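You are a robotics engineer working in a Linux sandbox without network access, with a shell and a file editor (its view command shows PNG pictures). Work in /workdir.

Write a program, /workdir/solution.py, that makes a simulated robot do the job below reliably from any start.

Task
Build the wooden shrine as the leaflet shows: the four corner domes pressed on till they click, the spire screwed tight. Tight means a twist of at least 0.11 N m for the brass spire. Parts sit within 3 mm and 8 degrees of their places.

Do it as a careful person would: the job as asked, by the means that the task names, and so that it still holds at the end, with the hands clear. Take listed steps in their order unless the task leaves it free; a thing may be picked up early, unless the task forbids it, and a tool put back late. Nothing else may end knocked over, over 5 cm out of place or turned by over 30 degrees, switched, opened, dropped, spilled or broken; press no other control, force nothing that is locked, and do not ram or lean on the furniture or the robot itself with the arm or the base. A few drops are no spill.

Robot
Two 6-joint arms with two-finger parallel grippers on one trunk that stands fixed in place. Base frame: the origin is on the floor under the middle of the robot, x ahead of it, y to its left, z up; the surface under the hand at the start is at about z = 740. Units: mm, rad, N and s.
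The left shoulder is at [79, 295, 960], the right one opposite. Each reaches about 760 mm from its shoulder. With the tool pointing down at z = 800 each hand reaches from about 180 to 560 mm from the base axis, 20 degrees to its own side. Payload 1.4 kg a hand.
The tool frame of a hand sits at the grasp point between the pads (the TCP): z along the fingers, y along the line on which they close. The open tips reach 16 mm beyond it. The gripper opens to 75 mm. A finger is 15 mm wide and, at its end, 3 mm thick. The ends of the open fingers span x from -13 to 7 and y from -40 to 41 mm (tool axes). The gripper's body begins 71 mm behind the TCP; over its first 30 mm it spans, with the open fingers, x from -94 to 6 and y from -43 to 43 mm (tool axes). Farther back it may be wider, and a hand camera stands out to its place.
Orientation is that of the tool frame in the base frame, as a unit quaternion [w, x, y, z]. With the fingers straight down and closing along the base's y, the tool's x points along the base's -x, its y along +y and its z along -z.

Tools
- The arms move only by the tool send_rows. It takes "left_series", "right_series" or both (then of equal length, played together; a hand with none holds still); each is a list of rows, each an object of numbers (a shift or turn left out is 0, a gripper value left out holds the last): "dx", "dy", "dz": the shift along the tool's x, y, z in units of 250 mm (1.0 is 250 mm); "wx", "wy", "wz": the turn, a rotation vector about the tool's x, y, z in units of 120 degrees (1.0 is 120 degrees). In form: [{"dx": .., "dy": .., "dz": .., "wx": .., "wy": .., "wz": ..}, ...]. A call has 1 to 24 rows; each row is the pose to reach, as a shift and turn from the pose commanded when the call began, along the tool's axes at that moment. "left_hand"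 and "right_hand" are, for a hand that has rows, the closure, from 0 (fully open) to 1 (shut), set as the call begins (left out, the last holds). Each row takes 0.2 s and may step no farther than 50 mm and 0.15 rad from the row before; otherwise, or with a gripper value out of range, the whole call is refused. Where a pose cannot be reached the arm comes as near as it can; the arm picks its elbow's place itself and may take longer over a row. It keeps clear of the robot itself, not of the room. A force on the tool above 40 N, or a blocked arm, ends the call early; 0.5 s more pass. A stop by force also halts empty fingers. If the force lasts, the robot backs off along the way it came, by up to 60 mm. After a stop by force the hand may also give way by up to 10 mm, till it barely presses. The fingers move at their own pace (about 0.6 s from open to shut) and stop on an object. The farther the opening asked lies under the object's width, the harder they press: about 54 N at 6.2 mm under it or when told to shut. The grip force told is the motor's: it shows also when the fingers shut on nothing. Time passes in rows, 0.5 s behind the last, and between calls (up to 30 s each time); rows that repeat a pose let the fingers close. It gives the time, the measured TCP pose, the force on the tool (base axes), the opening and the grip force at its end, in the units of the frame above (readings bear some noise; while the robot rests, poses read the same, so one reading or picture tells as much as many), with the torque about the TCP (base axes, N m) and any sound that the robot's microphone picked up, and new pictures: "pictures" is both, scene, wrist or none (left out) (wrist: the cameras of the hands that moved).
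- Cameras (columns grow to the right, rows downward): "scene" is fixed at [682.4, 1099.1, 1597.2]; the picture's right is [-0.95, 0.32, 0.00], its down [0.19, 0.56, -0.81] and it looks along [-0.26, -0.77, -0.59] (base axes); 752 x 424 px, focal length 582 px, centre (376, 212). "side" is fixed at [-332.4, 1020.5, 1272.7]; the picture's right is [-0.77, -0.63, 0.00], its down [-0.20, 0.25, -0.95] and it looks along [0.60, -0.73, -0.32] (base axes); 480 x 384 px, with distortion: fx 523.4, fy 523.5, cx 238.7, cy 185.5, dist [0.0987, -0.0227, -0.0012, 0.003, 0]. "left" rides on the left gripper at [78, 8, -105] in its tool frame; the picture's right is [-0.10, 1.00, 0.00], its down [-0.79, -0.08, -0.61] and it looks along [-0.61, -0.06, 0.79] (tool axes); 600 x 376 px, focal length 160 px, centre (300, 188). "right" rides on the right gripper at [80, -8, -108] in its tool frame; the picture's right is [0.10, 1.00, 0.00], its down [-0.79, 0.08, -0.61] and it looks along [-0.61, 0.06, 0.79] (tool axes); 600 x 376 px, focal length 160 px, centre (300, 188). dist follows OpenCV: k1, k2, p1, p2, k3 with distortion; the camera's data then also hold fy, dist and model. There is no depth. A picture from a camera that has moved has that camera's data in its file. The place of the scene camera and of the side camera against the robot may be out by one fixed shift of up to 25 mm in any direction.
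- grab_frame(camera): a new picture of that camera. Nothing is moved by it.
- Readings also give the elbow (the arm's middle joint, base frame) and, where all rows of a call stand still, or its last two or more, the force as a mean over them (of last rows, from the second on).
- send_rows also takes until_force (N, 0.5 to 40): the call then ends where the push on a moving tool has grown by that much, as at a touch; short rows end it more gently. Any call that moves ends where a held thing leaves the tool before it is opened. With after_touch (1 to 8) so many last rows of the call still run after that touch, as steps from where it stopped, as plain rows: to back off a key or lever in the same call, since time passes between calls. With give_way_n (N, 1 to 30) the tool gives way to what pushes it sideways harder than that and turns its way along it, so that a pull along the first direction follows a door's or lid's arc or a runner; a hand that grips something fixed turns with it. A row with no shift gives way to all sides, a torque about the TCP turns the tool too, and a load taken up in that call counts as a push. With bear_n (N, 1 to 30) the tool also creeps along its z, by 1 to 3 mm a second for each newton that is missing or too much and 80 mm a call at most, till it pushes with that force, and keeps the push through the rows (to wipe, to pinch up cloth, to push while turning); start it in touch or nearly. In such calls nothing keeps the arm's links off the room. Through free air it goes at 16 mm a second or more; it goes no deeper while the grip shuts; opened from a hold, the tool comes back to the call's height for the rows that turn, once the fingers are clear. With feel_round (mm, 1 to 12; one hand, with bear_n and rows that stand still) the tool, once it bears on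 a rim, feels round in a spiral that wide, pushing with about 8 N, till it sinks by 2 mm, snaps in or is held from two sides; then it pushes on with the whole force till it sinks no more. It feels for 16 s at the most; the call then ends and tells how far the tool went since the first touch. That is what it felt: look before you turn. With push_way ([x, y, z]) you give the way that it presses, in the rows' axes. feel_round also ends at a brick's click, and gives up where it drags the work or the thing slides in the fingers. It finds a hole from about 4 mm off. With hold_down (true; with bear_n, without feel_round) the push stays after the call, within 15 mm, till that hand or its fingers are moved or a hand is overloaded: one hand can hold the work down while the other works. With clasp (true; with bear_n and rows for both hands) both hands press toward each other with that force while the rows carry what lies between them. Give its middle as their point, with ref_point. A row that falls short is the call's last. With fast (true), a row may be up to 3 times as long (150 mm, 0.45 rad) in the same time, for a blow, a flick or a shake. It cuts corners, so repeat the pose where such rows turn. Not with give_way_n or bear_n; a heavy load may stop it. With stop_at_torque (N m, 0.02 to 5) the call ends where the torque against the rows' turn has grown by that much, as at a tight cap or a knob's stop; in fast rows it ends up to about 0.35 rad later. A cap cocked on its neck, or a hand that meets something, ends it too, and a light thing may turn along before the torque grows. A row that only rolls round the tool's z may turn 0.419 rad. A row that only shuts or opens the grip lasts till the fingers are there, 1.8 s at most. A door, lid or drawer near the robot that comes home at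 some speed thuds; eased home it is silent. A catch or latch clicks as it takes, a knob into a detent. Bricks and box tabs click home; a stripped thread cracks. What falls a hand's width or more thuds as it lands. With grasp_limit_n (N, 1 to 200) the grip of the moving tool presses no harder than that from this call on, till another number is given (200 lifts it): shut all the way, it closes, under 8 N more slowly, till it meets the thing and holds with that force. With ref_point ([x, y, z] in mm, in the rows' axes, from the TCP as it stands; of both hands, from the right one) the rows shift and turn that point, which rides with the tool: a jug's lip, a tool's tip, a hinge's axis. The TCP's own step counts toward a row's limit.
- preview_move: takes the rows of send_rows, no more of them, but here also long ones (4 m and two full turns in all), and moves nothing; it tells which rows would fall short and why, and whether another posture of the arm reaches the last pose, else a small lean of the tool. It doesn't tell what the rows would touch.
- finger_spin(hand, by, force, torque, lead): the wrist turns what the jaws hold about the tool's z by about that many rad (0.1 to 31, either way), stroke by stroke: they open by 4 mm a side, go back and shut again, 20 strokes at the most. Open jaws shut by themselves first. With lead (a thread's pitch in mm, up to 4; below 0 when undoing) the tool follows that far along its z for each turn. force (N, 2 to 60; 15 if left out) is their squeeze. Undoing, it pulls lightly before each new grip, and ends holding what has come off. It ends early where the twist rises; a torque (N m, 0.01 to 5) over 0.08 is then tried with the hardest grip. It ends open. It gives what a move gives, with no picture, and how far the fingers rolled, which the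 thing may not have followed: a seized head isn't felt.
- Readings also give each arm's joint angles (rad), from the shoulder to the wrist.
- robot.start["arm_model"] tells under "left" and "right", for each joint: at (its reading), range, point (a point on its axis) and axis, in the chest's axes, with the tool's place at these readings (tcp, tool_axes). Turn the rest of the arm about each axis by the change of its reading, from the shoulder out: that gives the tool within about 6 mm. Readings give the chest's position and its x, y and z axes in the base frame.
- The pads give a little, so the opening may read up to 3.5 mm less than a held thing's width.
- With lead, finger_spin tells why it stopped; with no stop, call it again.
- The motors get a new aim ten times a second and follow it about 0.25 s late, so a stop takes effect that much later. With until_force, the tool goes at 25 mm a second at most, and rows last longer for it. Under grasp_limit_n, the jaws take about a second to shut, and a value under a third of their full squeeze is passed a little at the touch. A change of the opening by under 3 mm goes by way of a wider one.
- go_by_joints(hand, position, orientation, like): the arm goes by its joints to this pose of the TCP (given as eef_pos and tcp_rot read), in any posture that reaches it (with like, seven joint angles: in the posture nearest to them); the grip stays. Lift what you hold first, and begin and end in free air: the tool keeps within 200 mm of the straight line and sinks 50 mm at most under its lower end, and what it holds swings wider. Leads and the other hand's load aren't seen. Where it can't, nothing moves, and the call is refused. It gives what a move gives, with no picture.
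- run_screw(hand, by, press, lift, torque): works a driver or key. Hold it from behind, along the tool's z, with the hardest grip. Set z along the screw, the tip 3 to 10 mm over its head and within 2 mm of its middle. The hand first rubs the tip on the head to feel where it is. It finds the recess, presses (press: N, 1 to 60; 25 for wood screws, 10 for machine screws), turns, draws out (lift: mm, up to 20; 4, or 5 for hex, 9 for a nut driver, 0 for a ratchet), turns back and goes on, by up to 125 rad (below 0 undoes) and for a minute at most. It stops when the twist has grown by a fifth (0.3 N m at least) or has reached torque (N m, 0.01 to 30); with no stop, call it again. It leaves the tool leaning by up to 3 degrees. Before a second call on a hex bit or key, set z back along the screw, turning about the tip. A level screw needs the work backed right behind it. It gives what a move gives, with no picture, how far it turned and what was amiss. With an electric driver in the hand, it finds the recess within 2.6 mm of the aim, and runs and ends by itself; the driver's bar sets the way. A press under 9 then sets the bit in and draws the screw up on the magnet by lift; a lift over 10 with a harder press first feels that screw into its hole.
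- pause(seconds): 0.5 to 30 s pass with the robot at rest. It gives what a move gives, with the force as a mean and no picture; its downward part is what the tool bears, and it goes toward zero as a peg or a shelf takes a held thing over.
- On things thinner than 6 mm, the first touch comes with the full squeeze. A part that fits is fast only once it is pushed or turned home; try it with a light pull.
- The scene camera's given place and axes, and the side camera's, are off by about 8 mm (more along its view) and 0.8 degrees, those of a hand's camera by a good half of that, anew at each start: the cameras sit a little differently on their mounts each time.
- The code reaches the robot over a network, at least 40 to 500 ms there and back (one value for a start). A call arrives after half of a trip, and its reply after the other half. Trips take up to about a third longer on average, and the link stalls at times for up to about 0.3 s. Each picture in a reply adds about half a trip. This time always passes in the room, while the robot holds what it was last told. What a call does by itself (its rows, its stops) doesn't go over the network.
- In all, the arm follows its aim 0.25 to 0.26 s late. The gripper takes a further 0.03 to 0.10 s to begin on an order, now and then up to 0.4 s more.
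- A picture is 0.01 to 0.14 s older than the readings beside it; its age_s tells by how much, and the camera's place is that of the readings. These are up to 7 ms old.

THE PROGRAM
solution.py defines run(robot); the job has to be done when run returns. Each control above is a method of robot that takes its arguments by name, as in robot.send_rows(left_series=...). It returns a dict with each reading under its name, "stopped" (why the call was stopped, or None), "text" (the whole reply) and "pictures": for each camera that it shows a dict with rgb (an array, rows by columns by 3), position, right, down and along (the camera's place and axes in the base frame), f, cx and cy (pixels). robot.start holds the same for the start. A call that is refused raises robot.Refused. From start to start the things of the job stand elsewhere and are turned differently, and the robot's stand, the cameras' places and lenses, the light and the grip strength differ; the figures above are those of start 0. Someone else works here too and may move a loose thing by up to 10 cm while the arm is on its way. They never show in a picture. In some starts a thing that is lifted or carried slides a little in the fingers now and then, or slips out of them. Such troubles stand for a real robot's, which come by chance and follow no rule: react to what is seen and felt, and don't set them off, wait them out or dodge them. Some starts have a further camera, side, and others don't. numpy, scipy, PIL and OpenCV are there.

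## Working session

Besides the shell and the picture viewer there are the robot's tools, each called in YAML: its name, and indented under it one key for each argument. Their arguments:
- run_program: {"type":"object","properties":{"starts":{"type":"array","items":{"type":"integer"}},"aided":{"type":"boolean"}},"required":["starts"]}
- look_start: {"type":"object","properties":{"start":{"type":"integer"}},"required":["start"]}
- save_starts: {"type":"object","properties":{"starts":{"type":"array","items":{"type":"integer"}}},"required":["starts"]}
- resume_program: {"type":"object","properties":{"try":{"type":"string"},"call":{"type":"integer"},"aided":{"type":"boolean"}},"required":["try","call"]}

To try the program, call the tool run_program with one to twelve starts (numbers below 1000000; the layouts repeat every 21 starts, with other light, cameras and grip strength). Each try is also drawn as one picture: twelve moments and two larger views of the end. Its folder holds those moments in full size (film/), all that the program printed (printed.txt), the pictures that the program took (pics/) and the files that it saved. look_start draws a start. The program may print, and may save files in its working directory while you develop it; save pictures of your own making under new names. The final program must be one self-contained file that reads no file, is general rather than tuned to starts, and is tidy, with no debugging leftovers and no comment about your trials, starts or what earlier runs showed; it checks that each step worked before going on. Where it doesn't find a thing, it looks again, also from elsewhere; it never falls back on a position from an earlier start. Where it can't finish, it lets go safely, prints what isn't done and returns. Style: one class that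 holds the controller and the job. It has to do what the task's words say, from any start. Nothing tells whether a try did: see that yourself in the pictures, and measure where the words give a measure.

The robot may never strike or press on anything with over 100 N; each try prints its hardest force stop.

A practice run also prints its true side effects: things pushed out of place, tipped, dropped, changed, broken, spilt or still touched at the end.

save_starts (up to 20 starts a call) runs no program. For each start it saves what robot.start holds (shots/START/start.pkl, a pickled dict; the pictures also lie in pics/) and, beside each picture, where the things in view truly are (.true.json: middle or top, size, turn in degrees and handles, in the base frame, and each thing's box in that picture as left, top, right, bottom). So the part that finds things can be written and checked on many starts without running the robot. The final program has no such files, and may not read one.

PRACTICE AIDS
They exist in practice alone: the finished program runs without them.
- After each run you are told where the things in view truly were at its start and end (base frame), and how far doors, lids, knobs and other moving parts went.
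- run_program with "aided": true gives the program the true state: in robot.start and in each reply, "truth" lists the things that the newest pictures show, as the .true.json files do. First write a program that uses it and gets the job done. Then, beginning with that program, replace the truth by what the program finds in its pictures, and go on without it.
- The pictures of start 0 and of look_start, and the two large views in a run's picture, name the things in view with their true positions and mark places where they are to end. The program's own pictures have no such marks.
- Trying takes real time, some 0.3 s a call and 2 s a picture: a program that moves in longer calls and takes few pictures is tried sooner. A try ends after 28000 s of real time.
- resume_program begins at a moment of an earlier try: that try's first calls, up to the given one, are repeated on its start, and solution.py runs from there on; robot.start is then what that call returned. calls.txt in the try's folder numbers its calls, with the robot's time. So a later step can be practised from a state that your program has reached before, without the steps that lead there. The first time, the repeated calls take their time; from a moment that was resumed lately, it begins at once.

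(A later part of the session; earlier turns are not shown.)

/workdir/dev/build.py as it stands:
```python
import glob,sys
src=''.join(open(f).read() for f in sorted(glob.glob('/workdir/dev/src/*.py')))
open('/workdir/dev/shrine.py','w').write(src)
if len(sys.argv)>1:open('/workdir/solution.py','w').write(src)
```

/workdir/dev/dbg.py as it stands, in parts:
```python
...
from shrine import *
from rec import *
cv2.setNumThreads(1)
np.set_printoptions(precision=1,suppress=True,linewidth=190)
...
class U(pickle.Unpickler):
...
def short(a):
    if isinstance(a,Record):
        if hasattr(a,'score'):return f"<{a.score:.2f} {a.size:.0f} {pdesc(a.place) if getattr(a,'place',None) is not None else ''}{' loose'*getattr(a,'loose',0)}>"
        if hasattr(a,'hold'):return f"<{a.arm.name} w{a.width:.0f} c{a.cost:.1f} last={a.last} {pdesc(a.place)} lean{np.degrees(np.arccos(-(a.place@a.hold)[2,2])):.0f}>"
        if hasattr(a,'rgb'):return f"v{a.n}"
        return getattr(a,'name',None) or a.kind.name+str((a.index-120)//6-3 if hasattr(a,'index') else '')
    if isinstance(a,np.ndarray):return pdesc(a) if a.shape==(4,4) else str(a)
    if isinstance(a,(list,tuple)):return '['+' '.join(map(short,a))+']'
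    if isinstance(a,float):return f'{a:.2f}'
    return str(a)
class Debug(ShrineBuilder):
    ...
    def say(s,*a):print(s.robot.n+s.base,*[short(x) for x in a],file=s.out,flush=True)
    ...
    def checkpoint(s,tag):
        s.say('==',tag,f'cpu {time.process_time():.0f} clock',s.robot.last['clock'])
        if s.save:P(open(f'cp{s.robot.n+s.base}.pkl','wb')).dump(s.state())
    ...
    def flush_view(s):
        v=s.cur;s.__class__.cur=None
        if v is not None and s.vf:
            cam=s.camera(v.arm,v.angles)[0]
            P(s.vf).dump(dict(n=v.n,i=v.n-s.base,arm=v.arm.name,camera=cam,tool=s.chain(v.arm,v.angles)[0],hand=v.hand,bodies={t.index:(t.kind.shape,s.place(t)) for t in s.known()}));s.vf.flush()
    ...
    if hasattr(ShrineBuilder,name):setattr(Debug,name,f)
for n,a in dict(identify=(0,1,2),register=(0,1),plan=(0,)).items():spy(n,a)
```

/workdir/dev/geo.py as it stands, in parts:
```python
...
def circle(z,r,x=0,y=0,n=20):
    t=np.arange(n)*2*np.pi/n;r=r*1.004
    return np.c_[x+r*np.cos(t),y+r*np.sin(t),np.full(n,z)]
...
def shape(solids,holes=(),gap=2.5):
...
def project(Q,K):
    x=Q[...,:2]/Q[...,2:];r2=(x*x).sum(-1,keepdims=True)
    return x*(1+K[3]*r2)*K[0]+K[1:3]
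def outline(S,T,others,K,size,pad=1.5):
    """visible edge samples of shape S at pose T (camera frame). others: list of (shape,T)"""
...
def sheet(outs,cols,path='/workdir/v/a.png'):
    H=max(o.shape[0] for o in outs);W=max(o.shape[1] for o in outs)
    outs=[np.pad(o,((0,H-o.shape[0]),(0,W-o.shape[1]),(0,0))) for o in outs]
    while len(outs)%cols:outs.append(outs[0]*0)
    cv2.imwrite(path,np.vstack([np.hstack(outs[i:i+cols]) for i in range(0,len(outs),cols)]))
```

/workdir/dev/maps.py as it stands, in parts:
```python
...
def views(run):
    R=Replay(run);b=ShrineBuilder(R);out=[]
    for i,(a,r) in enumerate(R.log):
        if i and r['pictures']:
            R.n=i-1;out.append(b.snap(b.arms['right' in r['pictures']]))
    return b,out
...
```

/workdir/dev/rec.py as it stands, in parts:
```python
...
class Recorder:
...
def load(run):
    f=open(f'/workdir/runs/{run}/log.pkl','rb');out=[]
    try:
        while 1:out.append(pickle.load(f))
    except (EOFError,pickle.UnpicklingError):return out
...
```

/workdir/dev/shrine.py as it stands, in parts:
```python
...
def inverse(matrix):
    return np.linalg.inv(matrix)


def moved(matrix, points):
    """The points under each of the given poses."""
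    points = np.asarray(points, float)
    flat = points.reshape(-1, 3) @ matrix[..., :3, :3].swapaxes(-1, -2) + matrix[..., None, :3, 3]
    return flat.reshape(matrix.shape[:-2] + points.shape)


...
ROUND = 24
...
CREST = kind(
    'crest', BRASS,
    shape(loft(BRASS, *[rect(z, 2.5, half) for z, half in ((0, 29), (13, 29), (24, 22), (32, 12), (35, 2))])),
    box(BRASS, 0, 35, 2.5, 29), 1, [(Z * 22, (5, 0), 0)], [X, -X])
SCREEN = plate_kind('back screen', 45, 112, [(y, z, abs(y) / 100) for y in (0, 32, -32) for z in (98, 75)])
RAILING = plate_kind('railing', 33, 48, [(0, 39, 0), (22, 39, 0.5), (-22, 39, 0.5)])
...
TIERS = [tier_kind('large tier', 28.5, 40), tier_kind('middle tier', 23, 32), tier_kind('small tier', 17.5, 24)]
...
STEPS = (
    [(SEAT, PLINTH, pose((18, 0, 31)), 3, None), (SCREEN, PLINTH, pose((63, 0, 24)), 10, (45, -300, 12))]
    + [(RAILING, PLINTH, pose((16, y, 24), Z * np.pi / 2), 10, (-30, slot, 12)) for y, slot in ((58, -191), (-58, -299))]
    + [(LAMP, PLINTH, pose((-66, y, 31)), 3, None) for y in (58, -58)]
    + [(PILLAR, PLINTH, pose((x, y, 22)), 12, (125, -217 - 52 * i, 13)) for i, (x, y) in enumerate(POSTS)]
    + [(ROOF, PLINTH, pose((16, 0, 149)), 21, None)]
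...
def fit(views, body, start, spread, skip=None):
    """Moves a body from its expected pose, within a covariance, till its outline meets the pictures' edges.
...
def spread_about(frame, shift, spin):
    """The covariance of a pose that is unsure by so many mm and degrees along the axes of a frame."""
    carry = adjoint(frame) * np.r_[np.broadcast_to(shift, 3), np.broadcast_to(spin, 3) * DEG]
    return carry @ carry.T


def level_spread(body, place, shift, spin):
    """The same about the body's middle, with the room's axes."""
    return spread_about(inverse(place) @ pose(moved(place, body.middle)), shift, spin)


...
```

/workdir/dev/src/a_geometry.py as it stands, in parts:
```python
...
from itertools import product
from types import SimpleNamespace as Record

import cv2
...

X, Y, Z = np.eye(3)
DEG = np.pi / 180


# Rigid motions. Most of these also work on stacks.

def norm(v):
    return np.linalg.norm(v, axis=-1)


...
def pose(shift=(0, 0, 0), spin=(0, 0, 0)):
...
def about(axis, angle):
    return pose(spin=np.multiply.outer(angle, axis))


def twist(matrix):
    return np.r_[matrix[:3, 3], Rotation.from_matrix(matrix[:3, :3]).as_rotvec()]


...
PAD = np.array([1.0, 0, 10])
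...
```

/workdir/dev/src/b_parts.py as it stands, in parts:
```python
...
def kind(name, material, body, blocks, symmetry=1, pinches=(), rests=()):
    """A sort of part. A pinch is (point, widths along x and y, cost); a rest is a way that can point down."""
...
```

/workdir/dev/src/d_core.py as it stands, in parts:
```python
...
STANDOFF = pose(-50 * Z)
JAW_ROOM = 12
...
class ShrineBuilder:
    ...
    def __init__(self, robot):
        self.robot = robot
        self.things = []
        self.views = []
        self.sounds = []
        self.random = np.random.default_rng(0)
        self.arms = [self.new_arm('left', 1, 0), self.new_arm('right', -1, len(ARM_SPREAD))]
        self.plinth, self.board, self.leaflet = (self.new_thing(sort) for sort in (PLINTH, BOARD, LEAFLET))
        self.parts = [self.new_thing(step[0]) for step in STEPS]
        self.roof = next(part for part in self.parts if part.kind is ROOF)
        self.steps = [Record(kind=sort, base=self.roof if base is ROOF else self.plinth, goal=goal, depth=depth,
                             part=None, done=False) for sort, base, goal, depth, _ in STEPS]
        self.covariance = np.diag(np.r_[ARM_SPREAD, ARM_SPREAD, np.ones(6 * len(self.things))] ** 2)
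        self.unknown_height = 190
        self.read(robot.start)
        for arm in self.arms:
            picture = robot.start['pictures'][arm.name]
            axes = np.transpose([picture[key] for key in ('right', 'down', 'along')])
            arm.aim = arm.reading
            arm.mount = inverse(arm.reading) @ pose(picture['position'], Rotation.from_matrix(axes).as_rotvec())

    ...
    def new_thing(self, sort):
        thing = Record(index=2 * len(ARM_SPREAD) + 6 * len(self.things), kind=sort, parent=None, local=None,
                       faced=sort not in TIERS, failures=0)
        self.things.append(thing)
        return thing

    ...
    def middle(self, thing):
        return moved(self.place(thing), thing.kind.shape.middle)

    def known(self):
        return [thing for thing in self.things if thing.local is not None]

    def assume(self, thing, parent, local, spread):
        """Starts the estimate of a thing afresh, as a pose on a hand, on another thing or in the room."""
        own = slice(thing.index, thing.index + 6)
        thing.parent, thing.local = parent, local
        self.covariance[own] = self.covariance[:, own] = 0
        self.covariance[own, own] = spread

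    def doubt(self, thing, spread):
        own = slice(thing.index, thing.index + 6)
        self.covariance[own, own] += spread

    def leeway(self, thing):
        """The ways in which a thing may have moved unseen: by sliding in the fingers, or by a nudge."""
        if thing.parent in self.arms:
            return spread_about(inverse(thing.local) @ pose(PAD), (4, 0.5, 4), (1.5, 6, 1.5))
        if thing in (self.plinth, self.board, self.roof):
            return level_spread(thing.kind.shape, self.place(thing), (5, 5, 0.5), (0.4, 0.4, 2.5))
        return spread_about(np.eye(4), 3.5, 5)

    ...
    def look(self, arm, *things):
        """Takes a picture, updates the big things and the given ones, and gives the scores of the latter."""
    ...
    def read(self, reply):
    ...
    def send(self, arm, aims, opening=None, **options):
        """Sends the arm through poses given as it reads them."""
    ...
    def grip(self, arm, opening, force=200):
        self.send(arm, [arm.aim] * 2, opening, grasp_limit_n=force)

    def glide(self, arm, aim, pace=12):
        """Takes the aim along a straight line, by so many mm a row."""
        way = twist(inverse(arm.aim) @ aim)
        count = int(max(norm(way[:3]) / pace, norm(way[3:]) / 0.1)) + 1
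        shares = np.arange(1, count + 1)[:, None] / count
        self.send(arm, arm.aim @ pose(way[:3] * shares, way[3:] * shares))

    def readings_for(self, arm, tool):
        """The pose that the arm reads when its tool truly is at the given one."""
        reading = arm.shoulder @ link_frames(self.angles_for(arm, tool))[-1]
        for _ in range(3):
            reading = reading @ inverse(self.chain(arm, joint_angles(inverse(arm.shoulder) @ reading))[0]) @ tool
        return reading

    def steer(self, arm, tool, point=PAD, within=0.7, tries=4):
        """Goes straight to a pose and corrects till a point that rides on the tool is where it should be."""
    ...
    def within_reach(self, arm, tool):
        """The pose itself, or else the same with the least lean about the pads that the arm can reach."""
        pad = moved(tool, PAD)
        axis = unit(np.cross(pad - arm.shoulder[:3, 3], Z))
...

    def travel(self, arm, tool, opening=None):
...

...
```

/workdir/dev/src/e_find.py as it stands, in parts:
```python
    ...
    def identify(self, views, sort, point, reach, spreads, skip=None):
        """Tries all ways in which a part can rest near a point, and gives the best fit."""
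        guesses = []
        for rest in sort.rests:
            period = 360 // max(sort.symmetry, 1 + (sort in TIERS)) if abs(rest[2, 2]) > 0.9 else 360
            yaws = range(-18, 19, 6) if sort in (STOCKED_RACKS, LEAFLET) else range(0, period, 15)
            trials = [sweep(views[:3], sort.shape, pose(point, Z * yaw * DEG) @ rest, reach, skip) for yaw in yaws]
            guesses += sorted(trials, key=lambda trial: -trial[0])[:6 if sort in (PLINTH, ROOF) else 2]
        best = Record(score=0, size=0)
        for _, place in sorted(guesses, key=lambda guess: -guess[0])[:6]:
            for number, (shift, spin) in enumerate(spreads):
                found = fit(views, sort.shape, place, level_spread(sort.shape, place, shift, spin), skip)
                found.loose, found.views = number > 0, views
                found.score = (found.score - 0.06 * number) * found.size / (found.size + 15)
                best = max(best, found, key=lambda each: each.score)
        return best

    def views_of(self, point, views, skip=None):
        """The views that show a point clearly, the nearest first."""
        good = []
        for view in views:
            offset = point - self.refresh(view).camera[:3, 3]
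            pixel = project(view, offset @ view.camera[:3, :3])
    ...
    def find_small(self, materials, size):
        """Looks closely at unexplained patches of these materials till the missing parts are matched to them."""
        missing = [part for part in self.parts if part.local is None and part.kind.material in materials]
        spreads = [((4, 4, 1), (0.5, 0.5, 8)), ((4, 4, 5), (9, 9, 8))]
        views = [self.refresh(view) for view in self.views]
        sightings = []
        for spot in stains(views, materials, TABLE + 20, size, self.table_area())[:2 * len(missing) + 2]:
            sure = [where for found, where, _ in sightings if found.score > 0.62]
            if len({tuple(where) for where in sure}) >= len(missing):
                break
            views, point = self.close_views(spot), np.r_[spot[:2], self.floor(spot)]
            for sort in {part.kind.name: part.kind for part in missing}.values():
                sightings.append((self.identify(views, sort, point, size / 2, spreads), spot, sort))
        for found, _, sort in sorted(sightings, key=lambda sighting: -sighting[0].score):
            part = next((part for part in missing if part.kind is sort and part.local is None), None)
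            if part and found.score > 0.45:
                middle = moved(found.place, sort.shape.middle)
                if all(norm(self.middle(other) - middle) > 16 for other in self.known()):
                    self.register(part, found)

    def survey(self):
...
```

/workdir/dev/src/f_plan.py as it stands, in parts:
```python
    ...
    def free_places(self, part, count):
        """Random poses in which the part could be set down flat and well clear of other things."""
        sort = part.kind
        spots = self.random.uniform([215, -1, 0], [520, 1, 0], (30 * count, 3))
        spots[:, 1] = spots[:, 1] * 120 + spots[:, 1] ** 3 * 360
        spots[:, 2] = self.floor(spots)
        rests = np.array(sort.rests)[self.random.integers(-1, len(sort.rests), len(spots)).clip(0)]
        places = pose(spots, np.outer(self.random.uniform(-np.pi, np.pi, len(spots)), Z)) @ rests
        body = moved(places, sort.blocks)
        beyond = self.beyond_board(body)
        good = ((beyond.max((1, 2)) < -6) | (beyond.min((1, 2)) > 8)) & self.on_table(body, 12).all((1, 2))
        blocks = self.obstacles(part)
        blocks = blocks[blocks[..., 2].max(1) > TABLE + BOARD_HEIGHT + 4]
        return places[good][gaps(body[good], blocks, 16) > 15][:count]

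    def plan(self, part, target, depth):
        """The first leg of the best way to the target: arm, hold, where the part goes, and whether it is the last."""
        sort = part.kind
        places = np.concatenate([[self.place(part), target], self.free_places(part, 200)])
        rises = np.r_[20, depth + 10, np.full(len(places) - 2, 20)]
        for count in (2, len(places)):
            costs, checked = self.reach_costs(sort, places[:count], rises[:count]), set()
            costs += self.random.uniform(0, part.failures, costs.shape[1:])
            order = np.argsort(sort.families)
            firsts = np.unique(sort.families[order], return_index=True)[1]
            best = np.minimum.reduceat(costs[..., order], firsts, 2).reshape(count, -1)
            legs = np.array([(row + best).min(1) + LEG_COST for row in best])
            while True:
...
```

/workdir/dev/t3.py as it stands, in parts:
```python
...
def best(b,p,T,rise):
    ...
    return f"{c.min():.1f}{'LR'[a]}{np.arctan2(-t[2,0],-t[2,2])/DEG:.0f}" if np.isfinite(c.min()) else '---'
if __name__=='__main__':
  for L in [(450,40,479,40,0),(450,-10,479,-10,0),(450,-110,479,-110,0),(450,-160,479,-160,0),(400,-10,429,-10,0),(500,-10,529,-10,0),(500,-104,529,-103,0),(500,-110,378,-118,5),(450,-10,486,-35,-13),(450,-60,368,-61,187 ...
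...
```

```bash
cd /workdir/dev; cat > sv.py <<'E'
"""sv.py RUN n1 n2 ... [s=scale] [c=l,t,r,b] [k=cols] [raw] [on=INDEX r=px]; a-b gives a range"""
from dbg import *
import geo,glob
def rundir(r):
    return r if '_' in r else sorted(glob.glob(f'/workdir/runs/*_start{r}'))[-1].split('/')[-1]
def load_views(run):
    f=open(f'/workdir/runs/{run}/views.pkl','rb');L=load(run);V={}
    try:
        while 1:d=U(f).load();d['pic']=L[d['i']][1]['pictures'][d['arm']];V[d['n']]=d
    except EOFError:return V
def mk(d):
    p=d['pic'];return Record(rgb=cv2.imdecode(p['rgb'],1),focal=p['f'],centre=np.array([p['cx'],p['cy']])-.5,camera=d['camera'],bodies={**d['bodies'],-1:(d['hand'],d['tool'])},n=d['n'])
def draw(v,sc=1.2,crop=(0,0,600,280),raw=False):
    l,t,r,b=crop;M=np.array([[sc,0,(.5-l)*sc-.5],[0,sc,(.5-t)*sc-.5]])
    im=cv2.warpAffine((255*(v.rgb/255.)**.75).astype('uint8')[...,::-1],M,(int((r-l)*sc),int((b-t)*sc)),flags=cv2.INTER_CUBIC)
    for i,(body,pl) in v.bodies.items():
        if i>=0 and not raw:
            for u,w in outline(v,body,pl,i).pixel@M[:,:2]+M[:,2]:cv2.circle(im,(int(u*16),int(w*16)),4,(0,255,0),-1,cv2.LINE_AA if sc>2.5 else cv2.LINE_8,4)
    cv2.putText(im,str(v.n),(3,13),0,.45,(255,0,0),1);return im
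if __name__=='__main__':
    V=load_views(rundir(sys.argv[1]));o=dict(a.split('=') for a in sys.argv if '=' in a);ns=[]
    for a in sys.argv[2:]:
        if a[0].isdigit():lo,hi=(a.split('-')*2)[:2];ns+=[n for n in V if int(lo)<=n<=int(hi)]
    out=[];sc=float(o.get('s',1.2))
    for n in ns:
        v=mk(V[n]);c=eval(o.get('c','0,0,600,280'))
        if 'on' in o:
            i=120+6*(3+int(o['on']));R=int(o.get('r',50))
            if i in v.bodies:body,pl=v.bodies[i];u,w=project(v,moved(inverse(v.camera)@pl,body.middle))
            else:u,w=300,130
            c=(u-R,w-R,u+R,w+R)
        out.append(draw(v,sc,c,'raw' in sys.argv))
    geo.sheet(out,int(o.get('k',max(1,min(len(out),1450//out[0].shape[1])))))
E
grep -v track ../runs/018_start15/out.txt | cut -c1-130 | sed -n '14,200p'
```

```text
41 look r plin:0.82/1.2/0.2 boar:0.75/0.2/0.1
43 look r plin:0.82/1.3/0.1 boar:0.73/0.7/0.1
45 look r plin:0.76/0.9/0.3 boar:0.00/0.0/0.0
48 look l plin:0.88/1.3/0.1
50 look l plin:0.92/2.2/0.1
52 look l plin:0.00/0.0/0.0
54 look l plin:0.00/0.0/0.0
54 identify [v48 v50 v52 v45] roof [564.7 195.4 749. ] -> <0.53 2227 [575.9 194.4 750.7] y-0 t0.4>
54 identify [v48 v54 v50 v52] roof [760.7 279.4 740. ] -> <0.12 1782 [805.9 255.  733.7] y-15 t16.9 loose>
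54 register roof10 <0.53 2227 [575.9 194.4 750.7] y-0 t0.4> -> None
56 look l plin:0.00/0.0/0.0 roof:0.00/0.0/0.0
58 look l plin:0.00/0.0/0.0 roof:0.00/0.0/0.0
58 identify [v58 v56 v48 v54] seat [770.1 291.6 740. ] -> <0.18 736 [769.7 289.3 766.6] y-84 t179.9>
58 identify [v58 v56 v48 v54] large tier [770.1 291.6 740. ] -> <0.64 1182 [780.  289.2 741.5] y7 t0.2>
58 identify [v58 v56 v48 v54] middle tier [770.1 291.6 740. ] -> <0.57 718 [778.8 297.4 762.2] y-175 t179.3>
58 identify [v58 v56 v48 v54] small tier [770.1 291.6 740. ] -> <0.51 564 [778.2 311.7 761.5] y-85 t179.5>
61 look r plin:0.79/0.5/0.1 boar:0.76/0.2/0.1 roof:0.81/0.9/0.1
64 look l plin:0.87/3.8/0.2 boar:0.77/0.6/0.1 roof:0.00/0.0/0.0
64 identify [v64 v61 v43 v50] seat [392.1  21.6 749. ] -> <0.08 844 [390.3  -8.  774.8] y175 t179.6>
64 identify [v64 v61 v43 v50] large tier [392.1  21.6 749. ] -> <0.27 1143 [413.   16.8 766.3] y-61 t179.4>
64 identify [v64 v61 v43 v50] middle tier [392.1  21.6 749. ] -> <0.34 1077 [399.6   5.5 766.5] y-151 t178.3>
64 identify [v64 v61 v43 v50] small tier [392.1  21.6 749. ] -> <0.73 1094 [393.5  19.4 750.4] y118 t0.2>
67 look r plin:0.80/2.1/0.3 boar:0.00/0.0/0.0 roof:0.67/0.4/0.1
67 identify [v67 v61 v64 v43] seat [392.1 -59.4 749. ] -> <0.63 1100 [390.2 -60.3 750.7] y87 t0.4>
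67 identify [v67 v61 v64 v43] large tier [392.1 -59.4 749. ] -> <0.13 1316 [406.9 -69.7 778.3] y-92 t178.0>
67 identify [v67 v61 v64 v43] middle tier [392.1 -59.4 749. ] -> <0.22 1191 [394.6 -60.  785.5] y-92 t176.9 loose>
67 identify [v67 v61 v64 v43] small tier [392.1 -59.4 749. ] -> <0.35 982 [390.3 -61.1 780.4] y-93 t178.7>
70 look l plin:0.00/0.0/0.0 roof:0.85/1.0/0.2
72 look l plin:0.68/0.4/0.1 roof:0.85/0.6/0.1
72 identify [v72 v70 v61 v67] seat [383.1 300.6 749. ] -> <0.13 836 [355.3 289.7 769. ] y-20 t90.0>
72 identify [v72 v70 v61 v67] large tier [383.1 300.6 749. ] -> <0.31 1053 [368.3 328.6 764.2] y-22 t167.0 loose>
72 identify [v72 v70 v61 v67] middle tier [383.1 300.6 749. ] -> <0.69 1487 [364.8 308.6 749.6] y68 t0.6>
72 identify [v72 v70 v61 v67] small tier [383.1 300.6 749. ] -> <0.45 1047 [378.8 303.1 750.1] y158 t1.1>
72 register small tier17 <0.73 1094 [393.5  19.4 750.4] y118 t0.2> -> None
72 register middle tier16 <0.69 1487 [364.8 308.6 749.6] y68 t0.6> -> None
72 register large tier15 <0.64 1182 [780.  289.2 741.5] y7 t0.2> -> None
72 register seat0 <0.63 1100 [390.2 -60.3 750.7] y87 t0.4> -> None
74 look l plin:0.78/0.3/0.1 boar:0.85/0.2/0.1 roof:0.78/0.1/0.0
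76 look l plin:0.87/0.9/0.1 roof:0.91/0.2/0.0
76 identify [v76 v74 v61 v50] lamp [355.2 109.  749. ] -> <0.27 727 [356.7 111.4 785. ] y179 t179.6>
76 identify [v76 v74 v61 v50] dome [355.2 109.  749. ] -> <0.49 594 [356.5 111.9 752.2] y2 t1.0>
76 identify [v76 v74 v61 v50] spire [355.2 109.  749. ] -> <0.59 948 [356.6 111.8 748.4] y-3 t0.1>
79 look r plin:0.54/2.4/0.3 boar:0.71/0.5/0.1
81 look r plin:0.75/0.5/0.1 boar:0.73/0.3/0.1 roof:0.00/0.0/0.0
81 identify [v81 v79 v41 v43] lamp [ 420.2 -186.   749. ] -> <0.22 636 [ 412.  -190.5  787.7] y-179 t162.4 loose>
81 identify [v81 v79 v41 v43] dome [ 420.2 -186.   749. ] -> <0.50 565 [ 419.7 -186.1  748.2] y-2 t0.3>
81 identify [v81 v79 v41 v43] spire [ 420.2 -186.   749. ] -> <0.30 837 [ 419.5 -185.8  746.8] y1 t0.1>
84 look l plin:0.85/0.3/0.0 boar:0.00/0.0/0.0 roof:0.85/0.3/0.0
86 look l plin:0.89/0.6/0.1 boar:0.73/0.3/0.0 roof:0.93/0.4/0.0
86 identify [v86 v84 v76 v61] lamp [455.2 104.  749. ] -> <0.28 704 [455.1 104.9 785.5] y-178 t179.5>
86 identify [v86 v84 v76 v61] dome [455.2 104.  749. ] -> <0.68 520 [454.8 104.9 748.2] y5 t0.4>
86 identify [v86 v84 v76 v61] spire [455.2 104.  749. ] -> <0.42 819 [455.  104.6 745.2] y-7 t1.3>
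89 look l plin:0.00/0.0/0.0 roof:0.70/1.8/0.2
91 look l plin:0.58/1.2/0.1 roof:0.89/0.5/0.0
91 identify [v91 v89 v72 v70] lamp [465.2 389.  749. ] -> <0.25 652 [496.4 379.8 757. ] y167 t87.7>
91 identify [v91 v89 v72 v70] dome [465.2 389.  749. ] -> <0.63 562 [463.5 387.8 748.6] y1 t0.4>
91 identify [v91 v89 v72 v70] spire [465.2 389.  749. ] -> <0.34 876 [463.2 388.1 745.1] y0 t1.0>
94 look r plin:0.45/1.0/0.1 boar:0.60/1.7/0.1
96 look r plin:0.00/0.0/0.0 boar:0.79/0.4/0.1
96 identify [v94 v96 v35 v39] lamp [ 515.2 -446.   740. ] -> <0.45 615 [ 516.1 -443.7  740.6] y-2 t0.5>
96 identify [v94 v96 v35 v39] dome [ 515.2 -446.   740. ] -> <0.18 521 [ 518.6 -444.4  740.4] y1 t0.2>
96 identify [v94 v96 v35 v39] spire [ 515.2 -446.   740. ] -> <0.22 772 [ 518.2 -444.1  749.9] y1 t3.7 loose>
99 look r plin:0.57/0.5/0.1 boar:0.78/0.2/0.1 roof:0.72/0.7/0.1
99 identify [v99 v64 v67 v76] lamp [305.2   4.  740. ] -> <0.32 612 [304.6   2.5 777.5] y180 t179.5>
99 identify [v99 v64 v67 v76] dome [305.2   4.  740. ] -> <0.66 471 [304.4   2.6 740.1] y-0 t0.5>
99 identify [v99 v64 v67 v76] spire [305.2   4.  740. ] -> <0.42 717 [304.4   2.3 737.5] y2 t0.5>
101 look r plin:0.59/1.9/0.2 boar:0.76/0.2/0.0 roof:0.68/0.9/0.1
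101 identify [v101 v79 v99 v64] lamp [ 325.2 -136.   740. ] -> <0.17 713 [ 325.7 -169.6  748.1] y95 t87.4>
101 identify [v101 v79 v99 v64] dome [ 325.2 -136.   740. ] -> <0.27 610 [ 323.  -174.   750.2] y94 t85.5>
101 identify [v101 v79 v99 v64] spire [ 325.2 -136.   740. ] -> <0.19 860 [ 321.3 -169.6  749.9] y76 t85.6>
101 identify [v79 v101 v99 v41] lamp [ 325.2 -171.   740. ] -> <0.55 724 [ 330.1 -165.3  748.2] y178 t86.7>
101 identify [v79 v101 v99 v41] dome [ 325.2 -171.   740. ] -> <0.26 569 [ 312.7 -158.4  749.2] y-29 t85.7>
101 identify [v79 v101 v99 v41] spire [ 325.2 -171.   740. ] -> <0.18 867 [ 308.  -146.9  750.6] y-50 t87.0>
101 register dome11 <0.68 520 [454.8 104.9 748.2] y5 t0.4> -> None
101 register dome12 <0.66 471 [304.4   2.6 740.1] y-0 t0.5> -> None
101 register dome13 <0.63 562 [463.5 387.8 748.6] y1 t0.4> -> None
101 register spire18 <0.59 948 [356.6 111.8 748.4] y-3 t0.1> -> None
101 register lamp4 <0.55 724 [ 330.1 -165.3  748.2] y178 t86.7> -> None
101 register dome14 <0.50 565 [ 419.7 -186.1  748.2] y-2 t0.3> -> None
101 == survey cpu 78 clock 303.10
101 plinth-3 [535.5 -10.4 748.5] y-0 t0.1
101 board-2 [506.3 -10.7 739.7] y-0 t0.2
101 leaflet-1 [733.2 -60.8 744.3] y-11 t5.0
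101 seat0 [390.2 -59.6 749.3] y86 t0.1
101 back screen1 [ 550.9 -310.8  751.9] y-0 t0.2
101 railing2 [ 476.  -201.7  751.7] y-0 t0.2
101 railing3 [ 475.9 -309.7  751.7] y-0 t0.2
101 lamp4 [ 329.7 -165.5  750.5] y180 t87.7
101 lamp5 MISSING
101 pillar6 [ 631.  -227.9  753.2] y-0 t0.2
101 pillar7 [ 630.9 -279.9  753.2] y-0 t0.2
101 pillar8 [ 630.8 -331.9  753.2] y-0 t0.2
101 pillar9 [ 630.8 -383.9  753.2] y-0 t0.2
101 roof10 [576.4 194.9 748.8] y-0 t0.0
101 dome11 [454.6 105.1 749. ] y5 t0.0
101 dome12 [304.5   2.5 739.9] y1 t0.0
101 dome13 [463.  387.7 749.5] y2 t1.0
101 dome14 [ 419.6 -186.2  749. ] y-3 t0.0
101 large tier15 [779.8 288.1 740.1] y6 t0.1
101 middle tier16 [363.9 308.1 750.1] y68 t0.4
101 small tier17 [393.8  19.6 749.5] y118 t0.2
101 spire18 [356.6 111.8 748.8] y-4 t0.2
101 crest19 [ 551.  -185.8  753.9] y-0 t0.2
```

```bash
cd /workdir/dev; python3 sv.py 15 76 94 101 61 s=2.4 c=150,20,450,230
```

```text
(no output)
```

View /workdir/v/a.png

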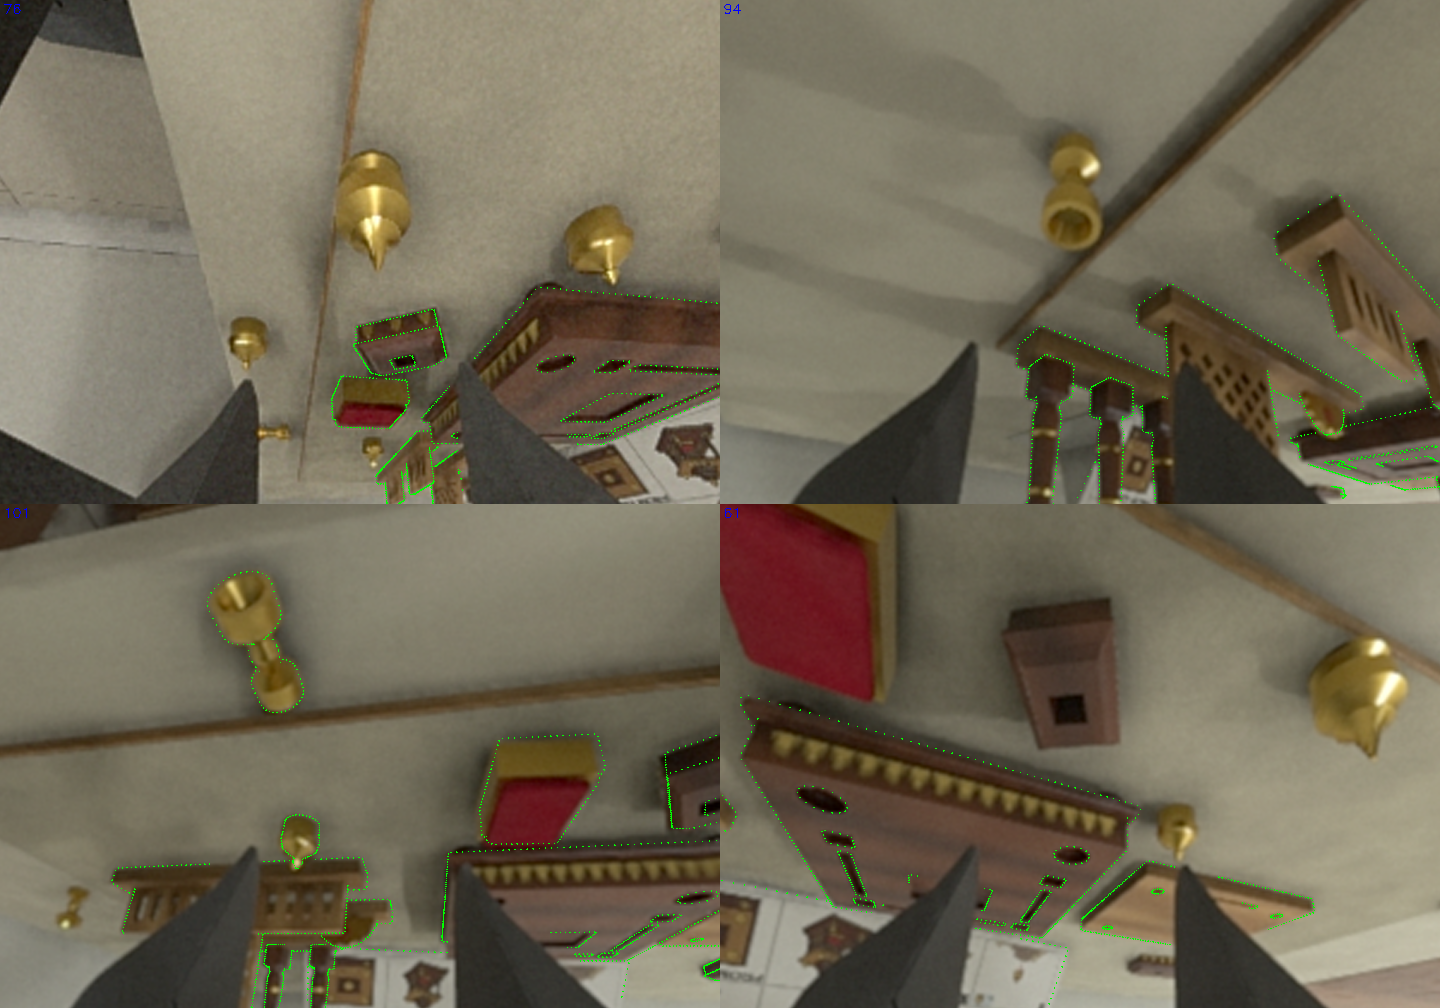

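```bash
cd /workdir/dev; cat > src/g_handle.py <<'E'

    # Handling.

    def lose(self, part, why):
        for arm in self.arms:
            arm.held = None if arm.held is part else arm.held
        part.last_seen = self.middle(part)
        part.parent, part.local, part.faced = None, None, part.kind not in TIERS
        raise RuntimeError(f'the {part.kind.name} {why}')

    def confirm(self, arm, part):
        if (self.look(arm, part)[0] or 0) < 0.4:
            self.lose(part, 'is not where it was')

    def check_grip(self, arm):
        if arm.opening < 0.6 * arm.width - 1.5:
            self.lose(arm.held, 'is not in the fingers')

    def take(self, part, leg):
        """Grasps a part and lifts it clear."""
        arm = leg.arm
        self.travel(arm, self.place(part) @ leg.hold @ STANDOFF, leg.width + JAW_ROOM)
        before = self.middle(part)
        self.confirm(arm, part)
        if norm(self.middle(part) - before) > 3:
            self.steer(arm, self.within_reach(arm, self.place(part) @ leg.hold @ STANDOFF), within=2)
            self.confirm(arm, part)
        self.steer(arm, self.place(part) @ leg.hold @ pose(-7 * Z), within=1.5, tries=2)
        self.confirm(arm, part)
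        self.steer(arm, self.place(part) @ leg.hold, within=0.9)
        offset = twist(pose(-PAD) @ inverse(self.tool(arm)) @ self.place(part) @ leg.hold @ pose(PAD)) * [1, 0, 1, 0, 1, 0]
        local = pose(PAD + offset[:3], offset[3:]) @ pose(-PAD) @ inverse(leg.hold)
        self.grip(arm, 0)
        spread = spread_about(inverse(local) @ pose(PAD), (1, 0.4, 1), (2.5, 2.5, 1) if part.kind.symmetry == ROUND else (1, 2, 1))
        self.assume(part, arm, local, spread)
        arm.held, arm.width = part, leg.width
        self.glide(arm, self.readings_for(arm, pose(22 * Z) @ self.tool(arm)), 6)
        self.check_grip(arm)
        self.look(arm, part)

    def press(self, arm, tool, point, up, depth, push):
        """Feeds a point on the tool down a line till it stalls under a push, and gives the height that is left.

        The push is by how many mm the aim lies beyond the tool. The point is held on the line till it is in its hole.
        """
        while True:
            height = (moved(self.tool(arm), point) - moved(tool, point)) @ up
            lead = (moved(arm.reading, point) - moved(arm.aim, point)) @ up
            if lead > push or height < -4:
                return height
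            inside = height < depth - 2.5
            stride = min(8 if inside else 4, push + 1.5 - lead)
            here, there = (self.readings_for(arm, pose(up * level) @ tool) for level in (height, height - stride))
            miss = twist(pose(-point) @ inverse(arm.reading) @ here @ pose(point)) * (0 if inside or lead > 6 else 0.7)
            aim = arm.aim @ pose(point + miss[:3], 0.6 * miss[3:]) @ pose(-point)
            self.glide(arm, pose(moved(there, point) - moved(here, point)) @ aim, 3)

    def stir(self, arm, tool, point, up, depth, push):
        """Presses, and goes round in a widening spiral with a slight wobble till the point has sunk home."""
        height, offset = self.press(arm, tool, point, up, depth, push), np.eye(4)
        for third in range(9):
            if height < 1.5:
                break
            angles = (third + np.arange(1, 6) / 5) * 2 * np.pi / 3
            radii = np.minimum(2 + angles / 4.5, 2.5 if height < depth - 3.5 else 6)[:, None]
            wobble = np.c_[np.sin(1.5 * angles), np.cos(1.5 * angles), 2.5 * np.sin(2.5 * angles)] * 0.7 * DEG
            pivot = pose(moved(arm.reading, point))
            offsets = pivot @ pose(np.c_[np.cos(angles), np.sin(angles), 0 * angles] * radii, wobble) @ inverse(pivot)
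            self.send(arm, offsets @ inverse(offset) @ arm.aim)
            height, offset = self.press(arm, tool, point, up, np.inf, push - 1), offsets[-1]
        return height

    def let_go(self, arm, base):
        """Eases off, opens the fingers and draws back."""
        part = arm.held
        self.glide(arm, pose(-2 * Z) @ arm.reading, 4)
        place = self.place(part)
        self.assume(part, base, inverse(self.place(base)) @ place, level_spread(part.kind.shape, place, 2, 3))
        arm.held = None
        self.grip(arm, arm.width + JAW_ROOM)
        self.draw_back(arm)

    def draw_back(self, arm):
        tool = self.tool(arm)
        self.glide(arm, self.readings_for(arm, self.within_reach(arm, pose(4 * Z) @ tool @ STANDOFF)), 8)

    def set_down(self, arm, place):
        part = arm.held
        self.travel(arm, pose(22 * Z) @ place @ inverse(part.local))
        self.look(arm, part)
        self.check_grip(arm)
        tool, point = place @ inverse(part.local), moved(part.local, part.kind.shape.middle)
        self.steer(arm, pose(7 * Z) @ tool, point, 1.5)
        self.press(arm, tool, point, Z, np.inf, 5.5)
        self.let_go(arm, None)
        self.confirm(arm, part)

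    def misfit(self, part, step):
        """How far a part is from a step's place: sideways, upward, and by angle. Also the place itself."""
        local = inverse(self.place(step.base)) @ self.place(part)
        goals = step.goal @ about(Z, np.arange(step.kind.symmetry) * 2 * np.pi / step.kind.symmetry)
        goal = max(goals, key=lambda goal: (goal * local)[:3, :3].sum())
        shift = moved(local, step.kind.shape.middle) - moved(goal, step.kind.shape.middle)
        angle = twist(inverse(goal) @ local)[3:5 if step.kind.symmetry == ROUND else 6]
        return Record(aside=norm(shift[:2]), above=shift[2], angle=norm(angle) / DEG, goal=goal)

    def insert(self, arm, step, place):
        """Lines the held part up over its place by sight, presses it in and lets go once it is seen to be in."""
        part, goal = arm.held, inverse(self.place(step.base)) @ place

        def tool(height):
            return self.place(step.base) @ pose(Z * height) @ goal @ inverse(part.local)

        self.travel(arm, tool(step.rise + 10))
        for attempt in range(5):
            for number, height in enumerate((step.rise - 4, step.depth + 5, step.depth + 4)):
                self.look(arm, part, step.base)
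                self.check_grip(arm)
                miss = self.place(part)[:3, 3] - (tool(height) @ part.local)[:3, 3]
                if number and norm(miss * [1, 1, 0.2]) < 1:
                    break
                self.steer(arm, tool(height), part.local[:3, 3])
            self.sounds.clear()
            self.stir(arm, tool(0), part.local[:3, 3], self.place(step.base)[:3, 2], step.depth, 8 + attempt)
            self.doubt(part, self.leeway(part) * 0.2 ** 2)
            self.look(arm, part, step.base)
            self.check_grip(arm)
            if self.misfit(part, step).above < max(1.8, step.depth - 7):
                break
            self.glide(arm, self.readings_for(arm, pose(Z * (step.rise + 3 - self.misfit(part, step).above)) @ self.tool(arm)), 5)
        else:
            raise RuntimeError(f'the {part.kind.name} does not go in')
        self.let_go(arm, step.base)
        self.confirm(arm, part)
E
cat > src/h_job.py <<'E'

    # The job.

    def is_home(self, part, step):
        miss = self.misfit(part, step)
        return miss.aside < 2.6 and abs(miss.above) < 2.2 and miss.angle < 6.5

    def choose(self, step):
        """The free part of the step's kind that is nearest to its place."""
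        used = [other.part.index for other in self.steps if other.done]
        free = [part for part in self.known() if part.kind is step.kind and part.index not in used]
        if not free:
            raise RuntimeError(f'a {step.kind.name} is missing')
        return min(free, key=lambda part: norm(self.middle(part) - (self.place(step.base) @ step.goal)[:3, 3]))

    def do_step(self, step):
        part = step.part = self.choose(step)
        while not self.is_home(part, step):
            leg = self.plan(part, self.place(step.base) @ step.goal, step.rise)
            if leg is None:
                raise RuntimeError(f'the {part.kind.name} is out of reach')
            goal = inverse(self.place(step.base)) @ leg.place
            self.take(part, leg)
            if leg.last:
                self.insert(leg.arm, step, self.place(step.base) @ goal)
                if not self.is_home(part, step):
                    raise RuntimeError(f'the {part.kind.name} does not sit right')
            else:
                self.set_down(leg.arm, leg.place)
        self.assume(part, step.base, self.misfit(part, step).goal, spread_about(np.eye(4), 0.4, 0.3))
        step.done = True
E
python3 - <<'E'
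p='src/d_core.py';s=open(p).read()
s=s.replace("part=None, done=False) for sort, base, goal, depth, _ in STEPS]","rise=depth + (22 if sort in TIERS else 10), part=None, done=False)\n                      for sort, base, goal, depth, _ in STEPS]")
s=s.replace("failures=0)","failures=0, last_seen=None)")
open(p,'w').write(s)
p='src/f_plan.py';s=open(p).read()
s=s.replace("def plan(self, part, target, depth)","def plan(self, part, target, rise)").replace("np.r_[20, depth + 10,","np.r_[20, rise,")
s=s.replace("        sort = part.kind\n        spots =","        sort = part.kind\n        spots =")
s=s.replace("self.free_places(part, 200)])","self.free_places(part, 0 if sort in (SCREEN, RAILING, CREST) else 200)])")
open(p,'w').write(s)
p='src/e_find.py';s=open(p).read()
s=s.replace("""                best = max(best, found, key=lambda each: each.score)
        return best

    def views_of""","""                best = max(best, found, key=lambda each: each.score)
        if best.score and len(views) > 1:
            spread = level_spread(sort.shape, best.place, 1.5, 0.4)
            singles = [fit([view], sort.shape, best.place, spread, skip) for view in views]
            best.score = (best.score + 2 * sum(one.score * one.size for one in singles) / (best.size + 15)) / 3
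        return best

    def views_of""")
s=s.replace("if found.score > 0.62]","if found.score > 0.66]").replace("part and found.score > 0.45","part and found.score > 0.5")
open(p,'w').write(s)
# Records compare by identity
p='src/a_geometry.py';s=open(p).read()
s=s.replace("from types import SimpleNamespace as Record\n","from types import SimpleNamespace\n")
s=s.replace("X, Y, Z = np.eye(3)\n","X, Y, Z = np.eye(3)\n").replace("""# Rigid motions.""",'''def Record(**fields):
    """A bundle of named values that equals only itself."""
    return SimpleNamespace(identity=object(), **fields)


# Rigid motions.''')
open(p,'w').write(s)
import re,glob
for p in glob.glob('src/*.py'):
    s=open(p).read();open(p,'w').write(s.replace('Record(','record('))
s=open('dbg.py').read().replace("from rec import *","from rec import *\nRecord=SimpleNamespace")
s=s.replace("dict(identify=(0,1,2),register=(0,1),plan=(0,))","dict(identify=(0,1,2),register=(0,1),plan=(0,),press=(),misfit=(),let_go=(),take=(0,))")
s=s.replace("        if hasattr(a,'rgb')","        if hasattr(a,'aside'):return f'aside {a.aside:.1f} above {a.above:.1f} angle {a.angle:.1f}'\n        if hasattr(a,'rgb')")
open('dbg.py','w').write(s)
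E
cat > ../solution.py <<'E'
import sys; sys.path.insert(0,'/workdir/dev')
from dbg import *
def run(robot):
    b=Debug(Recorder(robot))
    try:
        b.survey()
        for i,st in enumerate(b.steps):
            b.checkpoint(f'step {i} {st.kind.name}')
            b.do_step(st)
    except RuntimeError as e:print(e);b.say('FAIL',e)
    b.flush_view();b.checkpoint('end')
    print(sum(s.done for s in b.steps),round(time.process_time()))
E
python3 build.py
```

```text
(no output)
```

run_program:
  starts: [0,8]
  aided: true

```text
start 0: the program ran to its end; ended at 348 s after 130 calls; force stops 0; side effects: none; picture: runs/019_start0/film.png
truly, at the start (base frame, mm): shrine plinth middle [479.0, 40.0, 766.0], turned -90.0 degrees; red shrine seat middle [318.0, 36.0, 762.0], turned -103.0 degrees; fretted back screen middle [495.0, -260.0, 808.0], turned -90.0 degrees; side railing middle [420.0, -151.0, 776.0], turned -90.0 degrees; small shrine lamp middle [597.0, -429.0, 758.0], turned -32.0 degrees; side railing middle [420.0, -259.0, 776.0], turned -90.0 degrees; small shrine lamp middle [326.0, -333.0, 767.0], turned 8.0 degrees; shrine pillar middle [575.0, -177.0, 827.0], turned -90.0 degrees; shrine pillar middle [575.0, -229.0, 827.0], turned -90.0 degrees; shrine pillar middle [575.0, -281.0, 827.0], turned -90.0 degrees; shrine pillar middle [575.0, -333.0, 827.0], turned -90.0 degrees; shrine roof middle [520.0, 245.0, 791.0], turned -90.0 degrees; large tower tier middle [374.0, 415.0, 759.0], turned -98.0 degrees; middle tower tier middle [533.0, 448.0, 757.0], turned 25.0 degrees; small tower tier middle [443.0, 432.0, 759.0], turned 99.0 degrees; brass arch crest middle [495.0, -135.0, 772.0], turned -90.0 degrees
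truly, at the end (base frame, mm): shrine plinth middle [479.0, 40.0, 766.0], turned -90.0 degrees; red shrine seat middle [497.0, 40.0, 790.0], turned -89.0 degrees; fretted back screen middle [495.0, -260.0, 808.0], turned -90.0 degrees; side railing middle [420.0, -151.0, 776.0], turned -90.0 degrees; small shrine lamp middle [597.0, -429.0, 758.0], turned -32.0 degrees; side railing middle [420.0, -259.0, 776.0], turned -90.0 degrees; small shrine lamp middle [326.0, -333.0, 767.0], turned 8.0 degrees; shrine pillar middle [575.0, -177.0, 827.0], turned -90.0 degrees; shrine pillar middle [575.0, -229.0, 827.0], turned -90.0 degrees; shrine pillar middle [575.0, -281.0, 827.0], turned -90.0 degrees; shrine pillar middle [575.0, -333.0, 827.0], turned -90.0 degrees; shrine roof middle [520.0, 245.0, 791.0], turned -90.0 degrees; large tower tier middle [374.0, 415.0, 759.0], turned -98.0 degrees; middle tower tier middle [533.0, 448.0, 757.0], turned 25.0 degrees; small tower tier middle [443.0, 432.0, 759.0], turned 99.0 degrees; brass arch crest middle [495.0, -135.0, 772.0], turned -90.0 degrees
the seat does not sit right
0 77

start 8: the program ran to its end; ended at 367 s after 158 calls; force stops 0; side effects: none; picture: runs/019_start8/film.png
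truly, at the start (base frame, mm): shrine plinth middle [479.0, -160.0, 766.0], turned -90.0 degrees; red shrine seat middle [279.0, -449.0, 760.0], turned -47.0 degrees; fretted back screen middle [495.0, -460.0, 808.0], turned -90.0 degrees; side railing middle [420.0, -351.0, 776.0], turned -90.0 degrees; small shrine lamp middle [373.0, -340.0, 767.0], turned 35.0 degrees; side railing middle [420.0, -459.0, 776.0], turned -90.0 degrees; small shrine lamp middle [529.0, -513.0, 767.0], turned 170.0 degrees; shrine pillar middle [575.0, -377.0, 827.0], turned -90.0 degrees; shrine pillar middle [575.0, -429.0, 827.0], turned -90.0 degrees; shrine pillar middle [575.0, -481.0, 827.0], turned -90.0 degrees; shrine pillar middle [575.0, -533.0, 827.0], turned -90.0 degrees; shrine roof middle [520.0, 45.0, 791.0], turned -90.0 degrees; large tower tier middle [567.0, 221.0, 759.0], turned 23.0 degrees; middle tower tier middle [442.0, 176.0, 759.0], turned 178.0 degrees; small tower tier middle [326.0, 209.0, 759.0], turned 175.0 degrees; brass arch crest middle [495.0, -335.0, 772.0], turned -90.0 degrees
truly, at the end (base frame, mm): shrine plinth middle [479.0, -160.0, 766.0], turned -90.0 degrees; red shrine seat middle [497.0, -160.0, 790.0], turned 91.0 degrees; fretted back screen middle [542.0, -160.0, 829.0], turned 90.0 degrees; side railing middle [420.0, -351.0, 776.0], turned -90.0 degrees; small shrine lamp middle [373.0, -340.0, 767.0], turned 35.0 degrees; side railing middle [420.0, -459.0, 776.0], turned -90.0 degrees; small shrine lamp middle [529.0, -513.0, 767.0], turned 170.0 degrees; shrine pillar middle [575.0, -377.0, 827.0], turned -90.0 degrees; shrine pillar middle [575.0, -429.0, 827.0], turned -90.0 degrees; shrine pillar middle [575.0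, -481.0, 827.0], turned -90.0 degrees; shrine pillar middle [575.0, -533.0, 827.0], turned -90.0 degrees; shrine roof middle [520.0, 45.0, 791.0], turned -90.0 degrees; large tower tier middle [567.0, 221.0, 759.0], turned 23.0 degrees; middle tower tier middle [442.0, 176.0, 759.0], turned 178.0 degrees; small tower tier middle [326.0, 209.0, 759.0], turned 175.0 degrees; brass arch crest middle [495.0, -335.0, 772.0], turned -90.0 degrees
the back screen does not sit right
1 68
```

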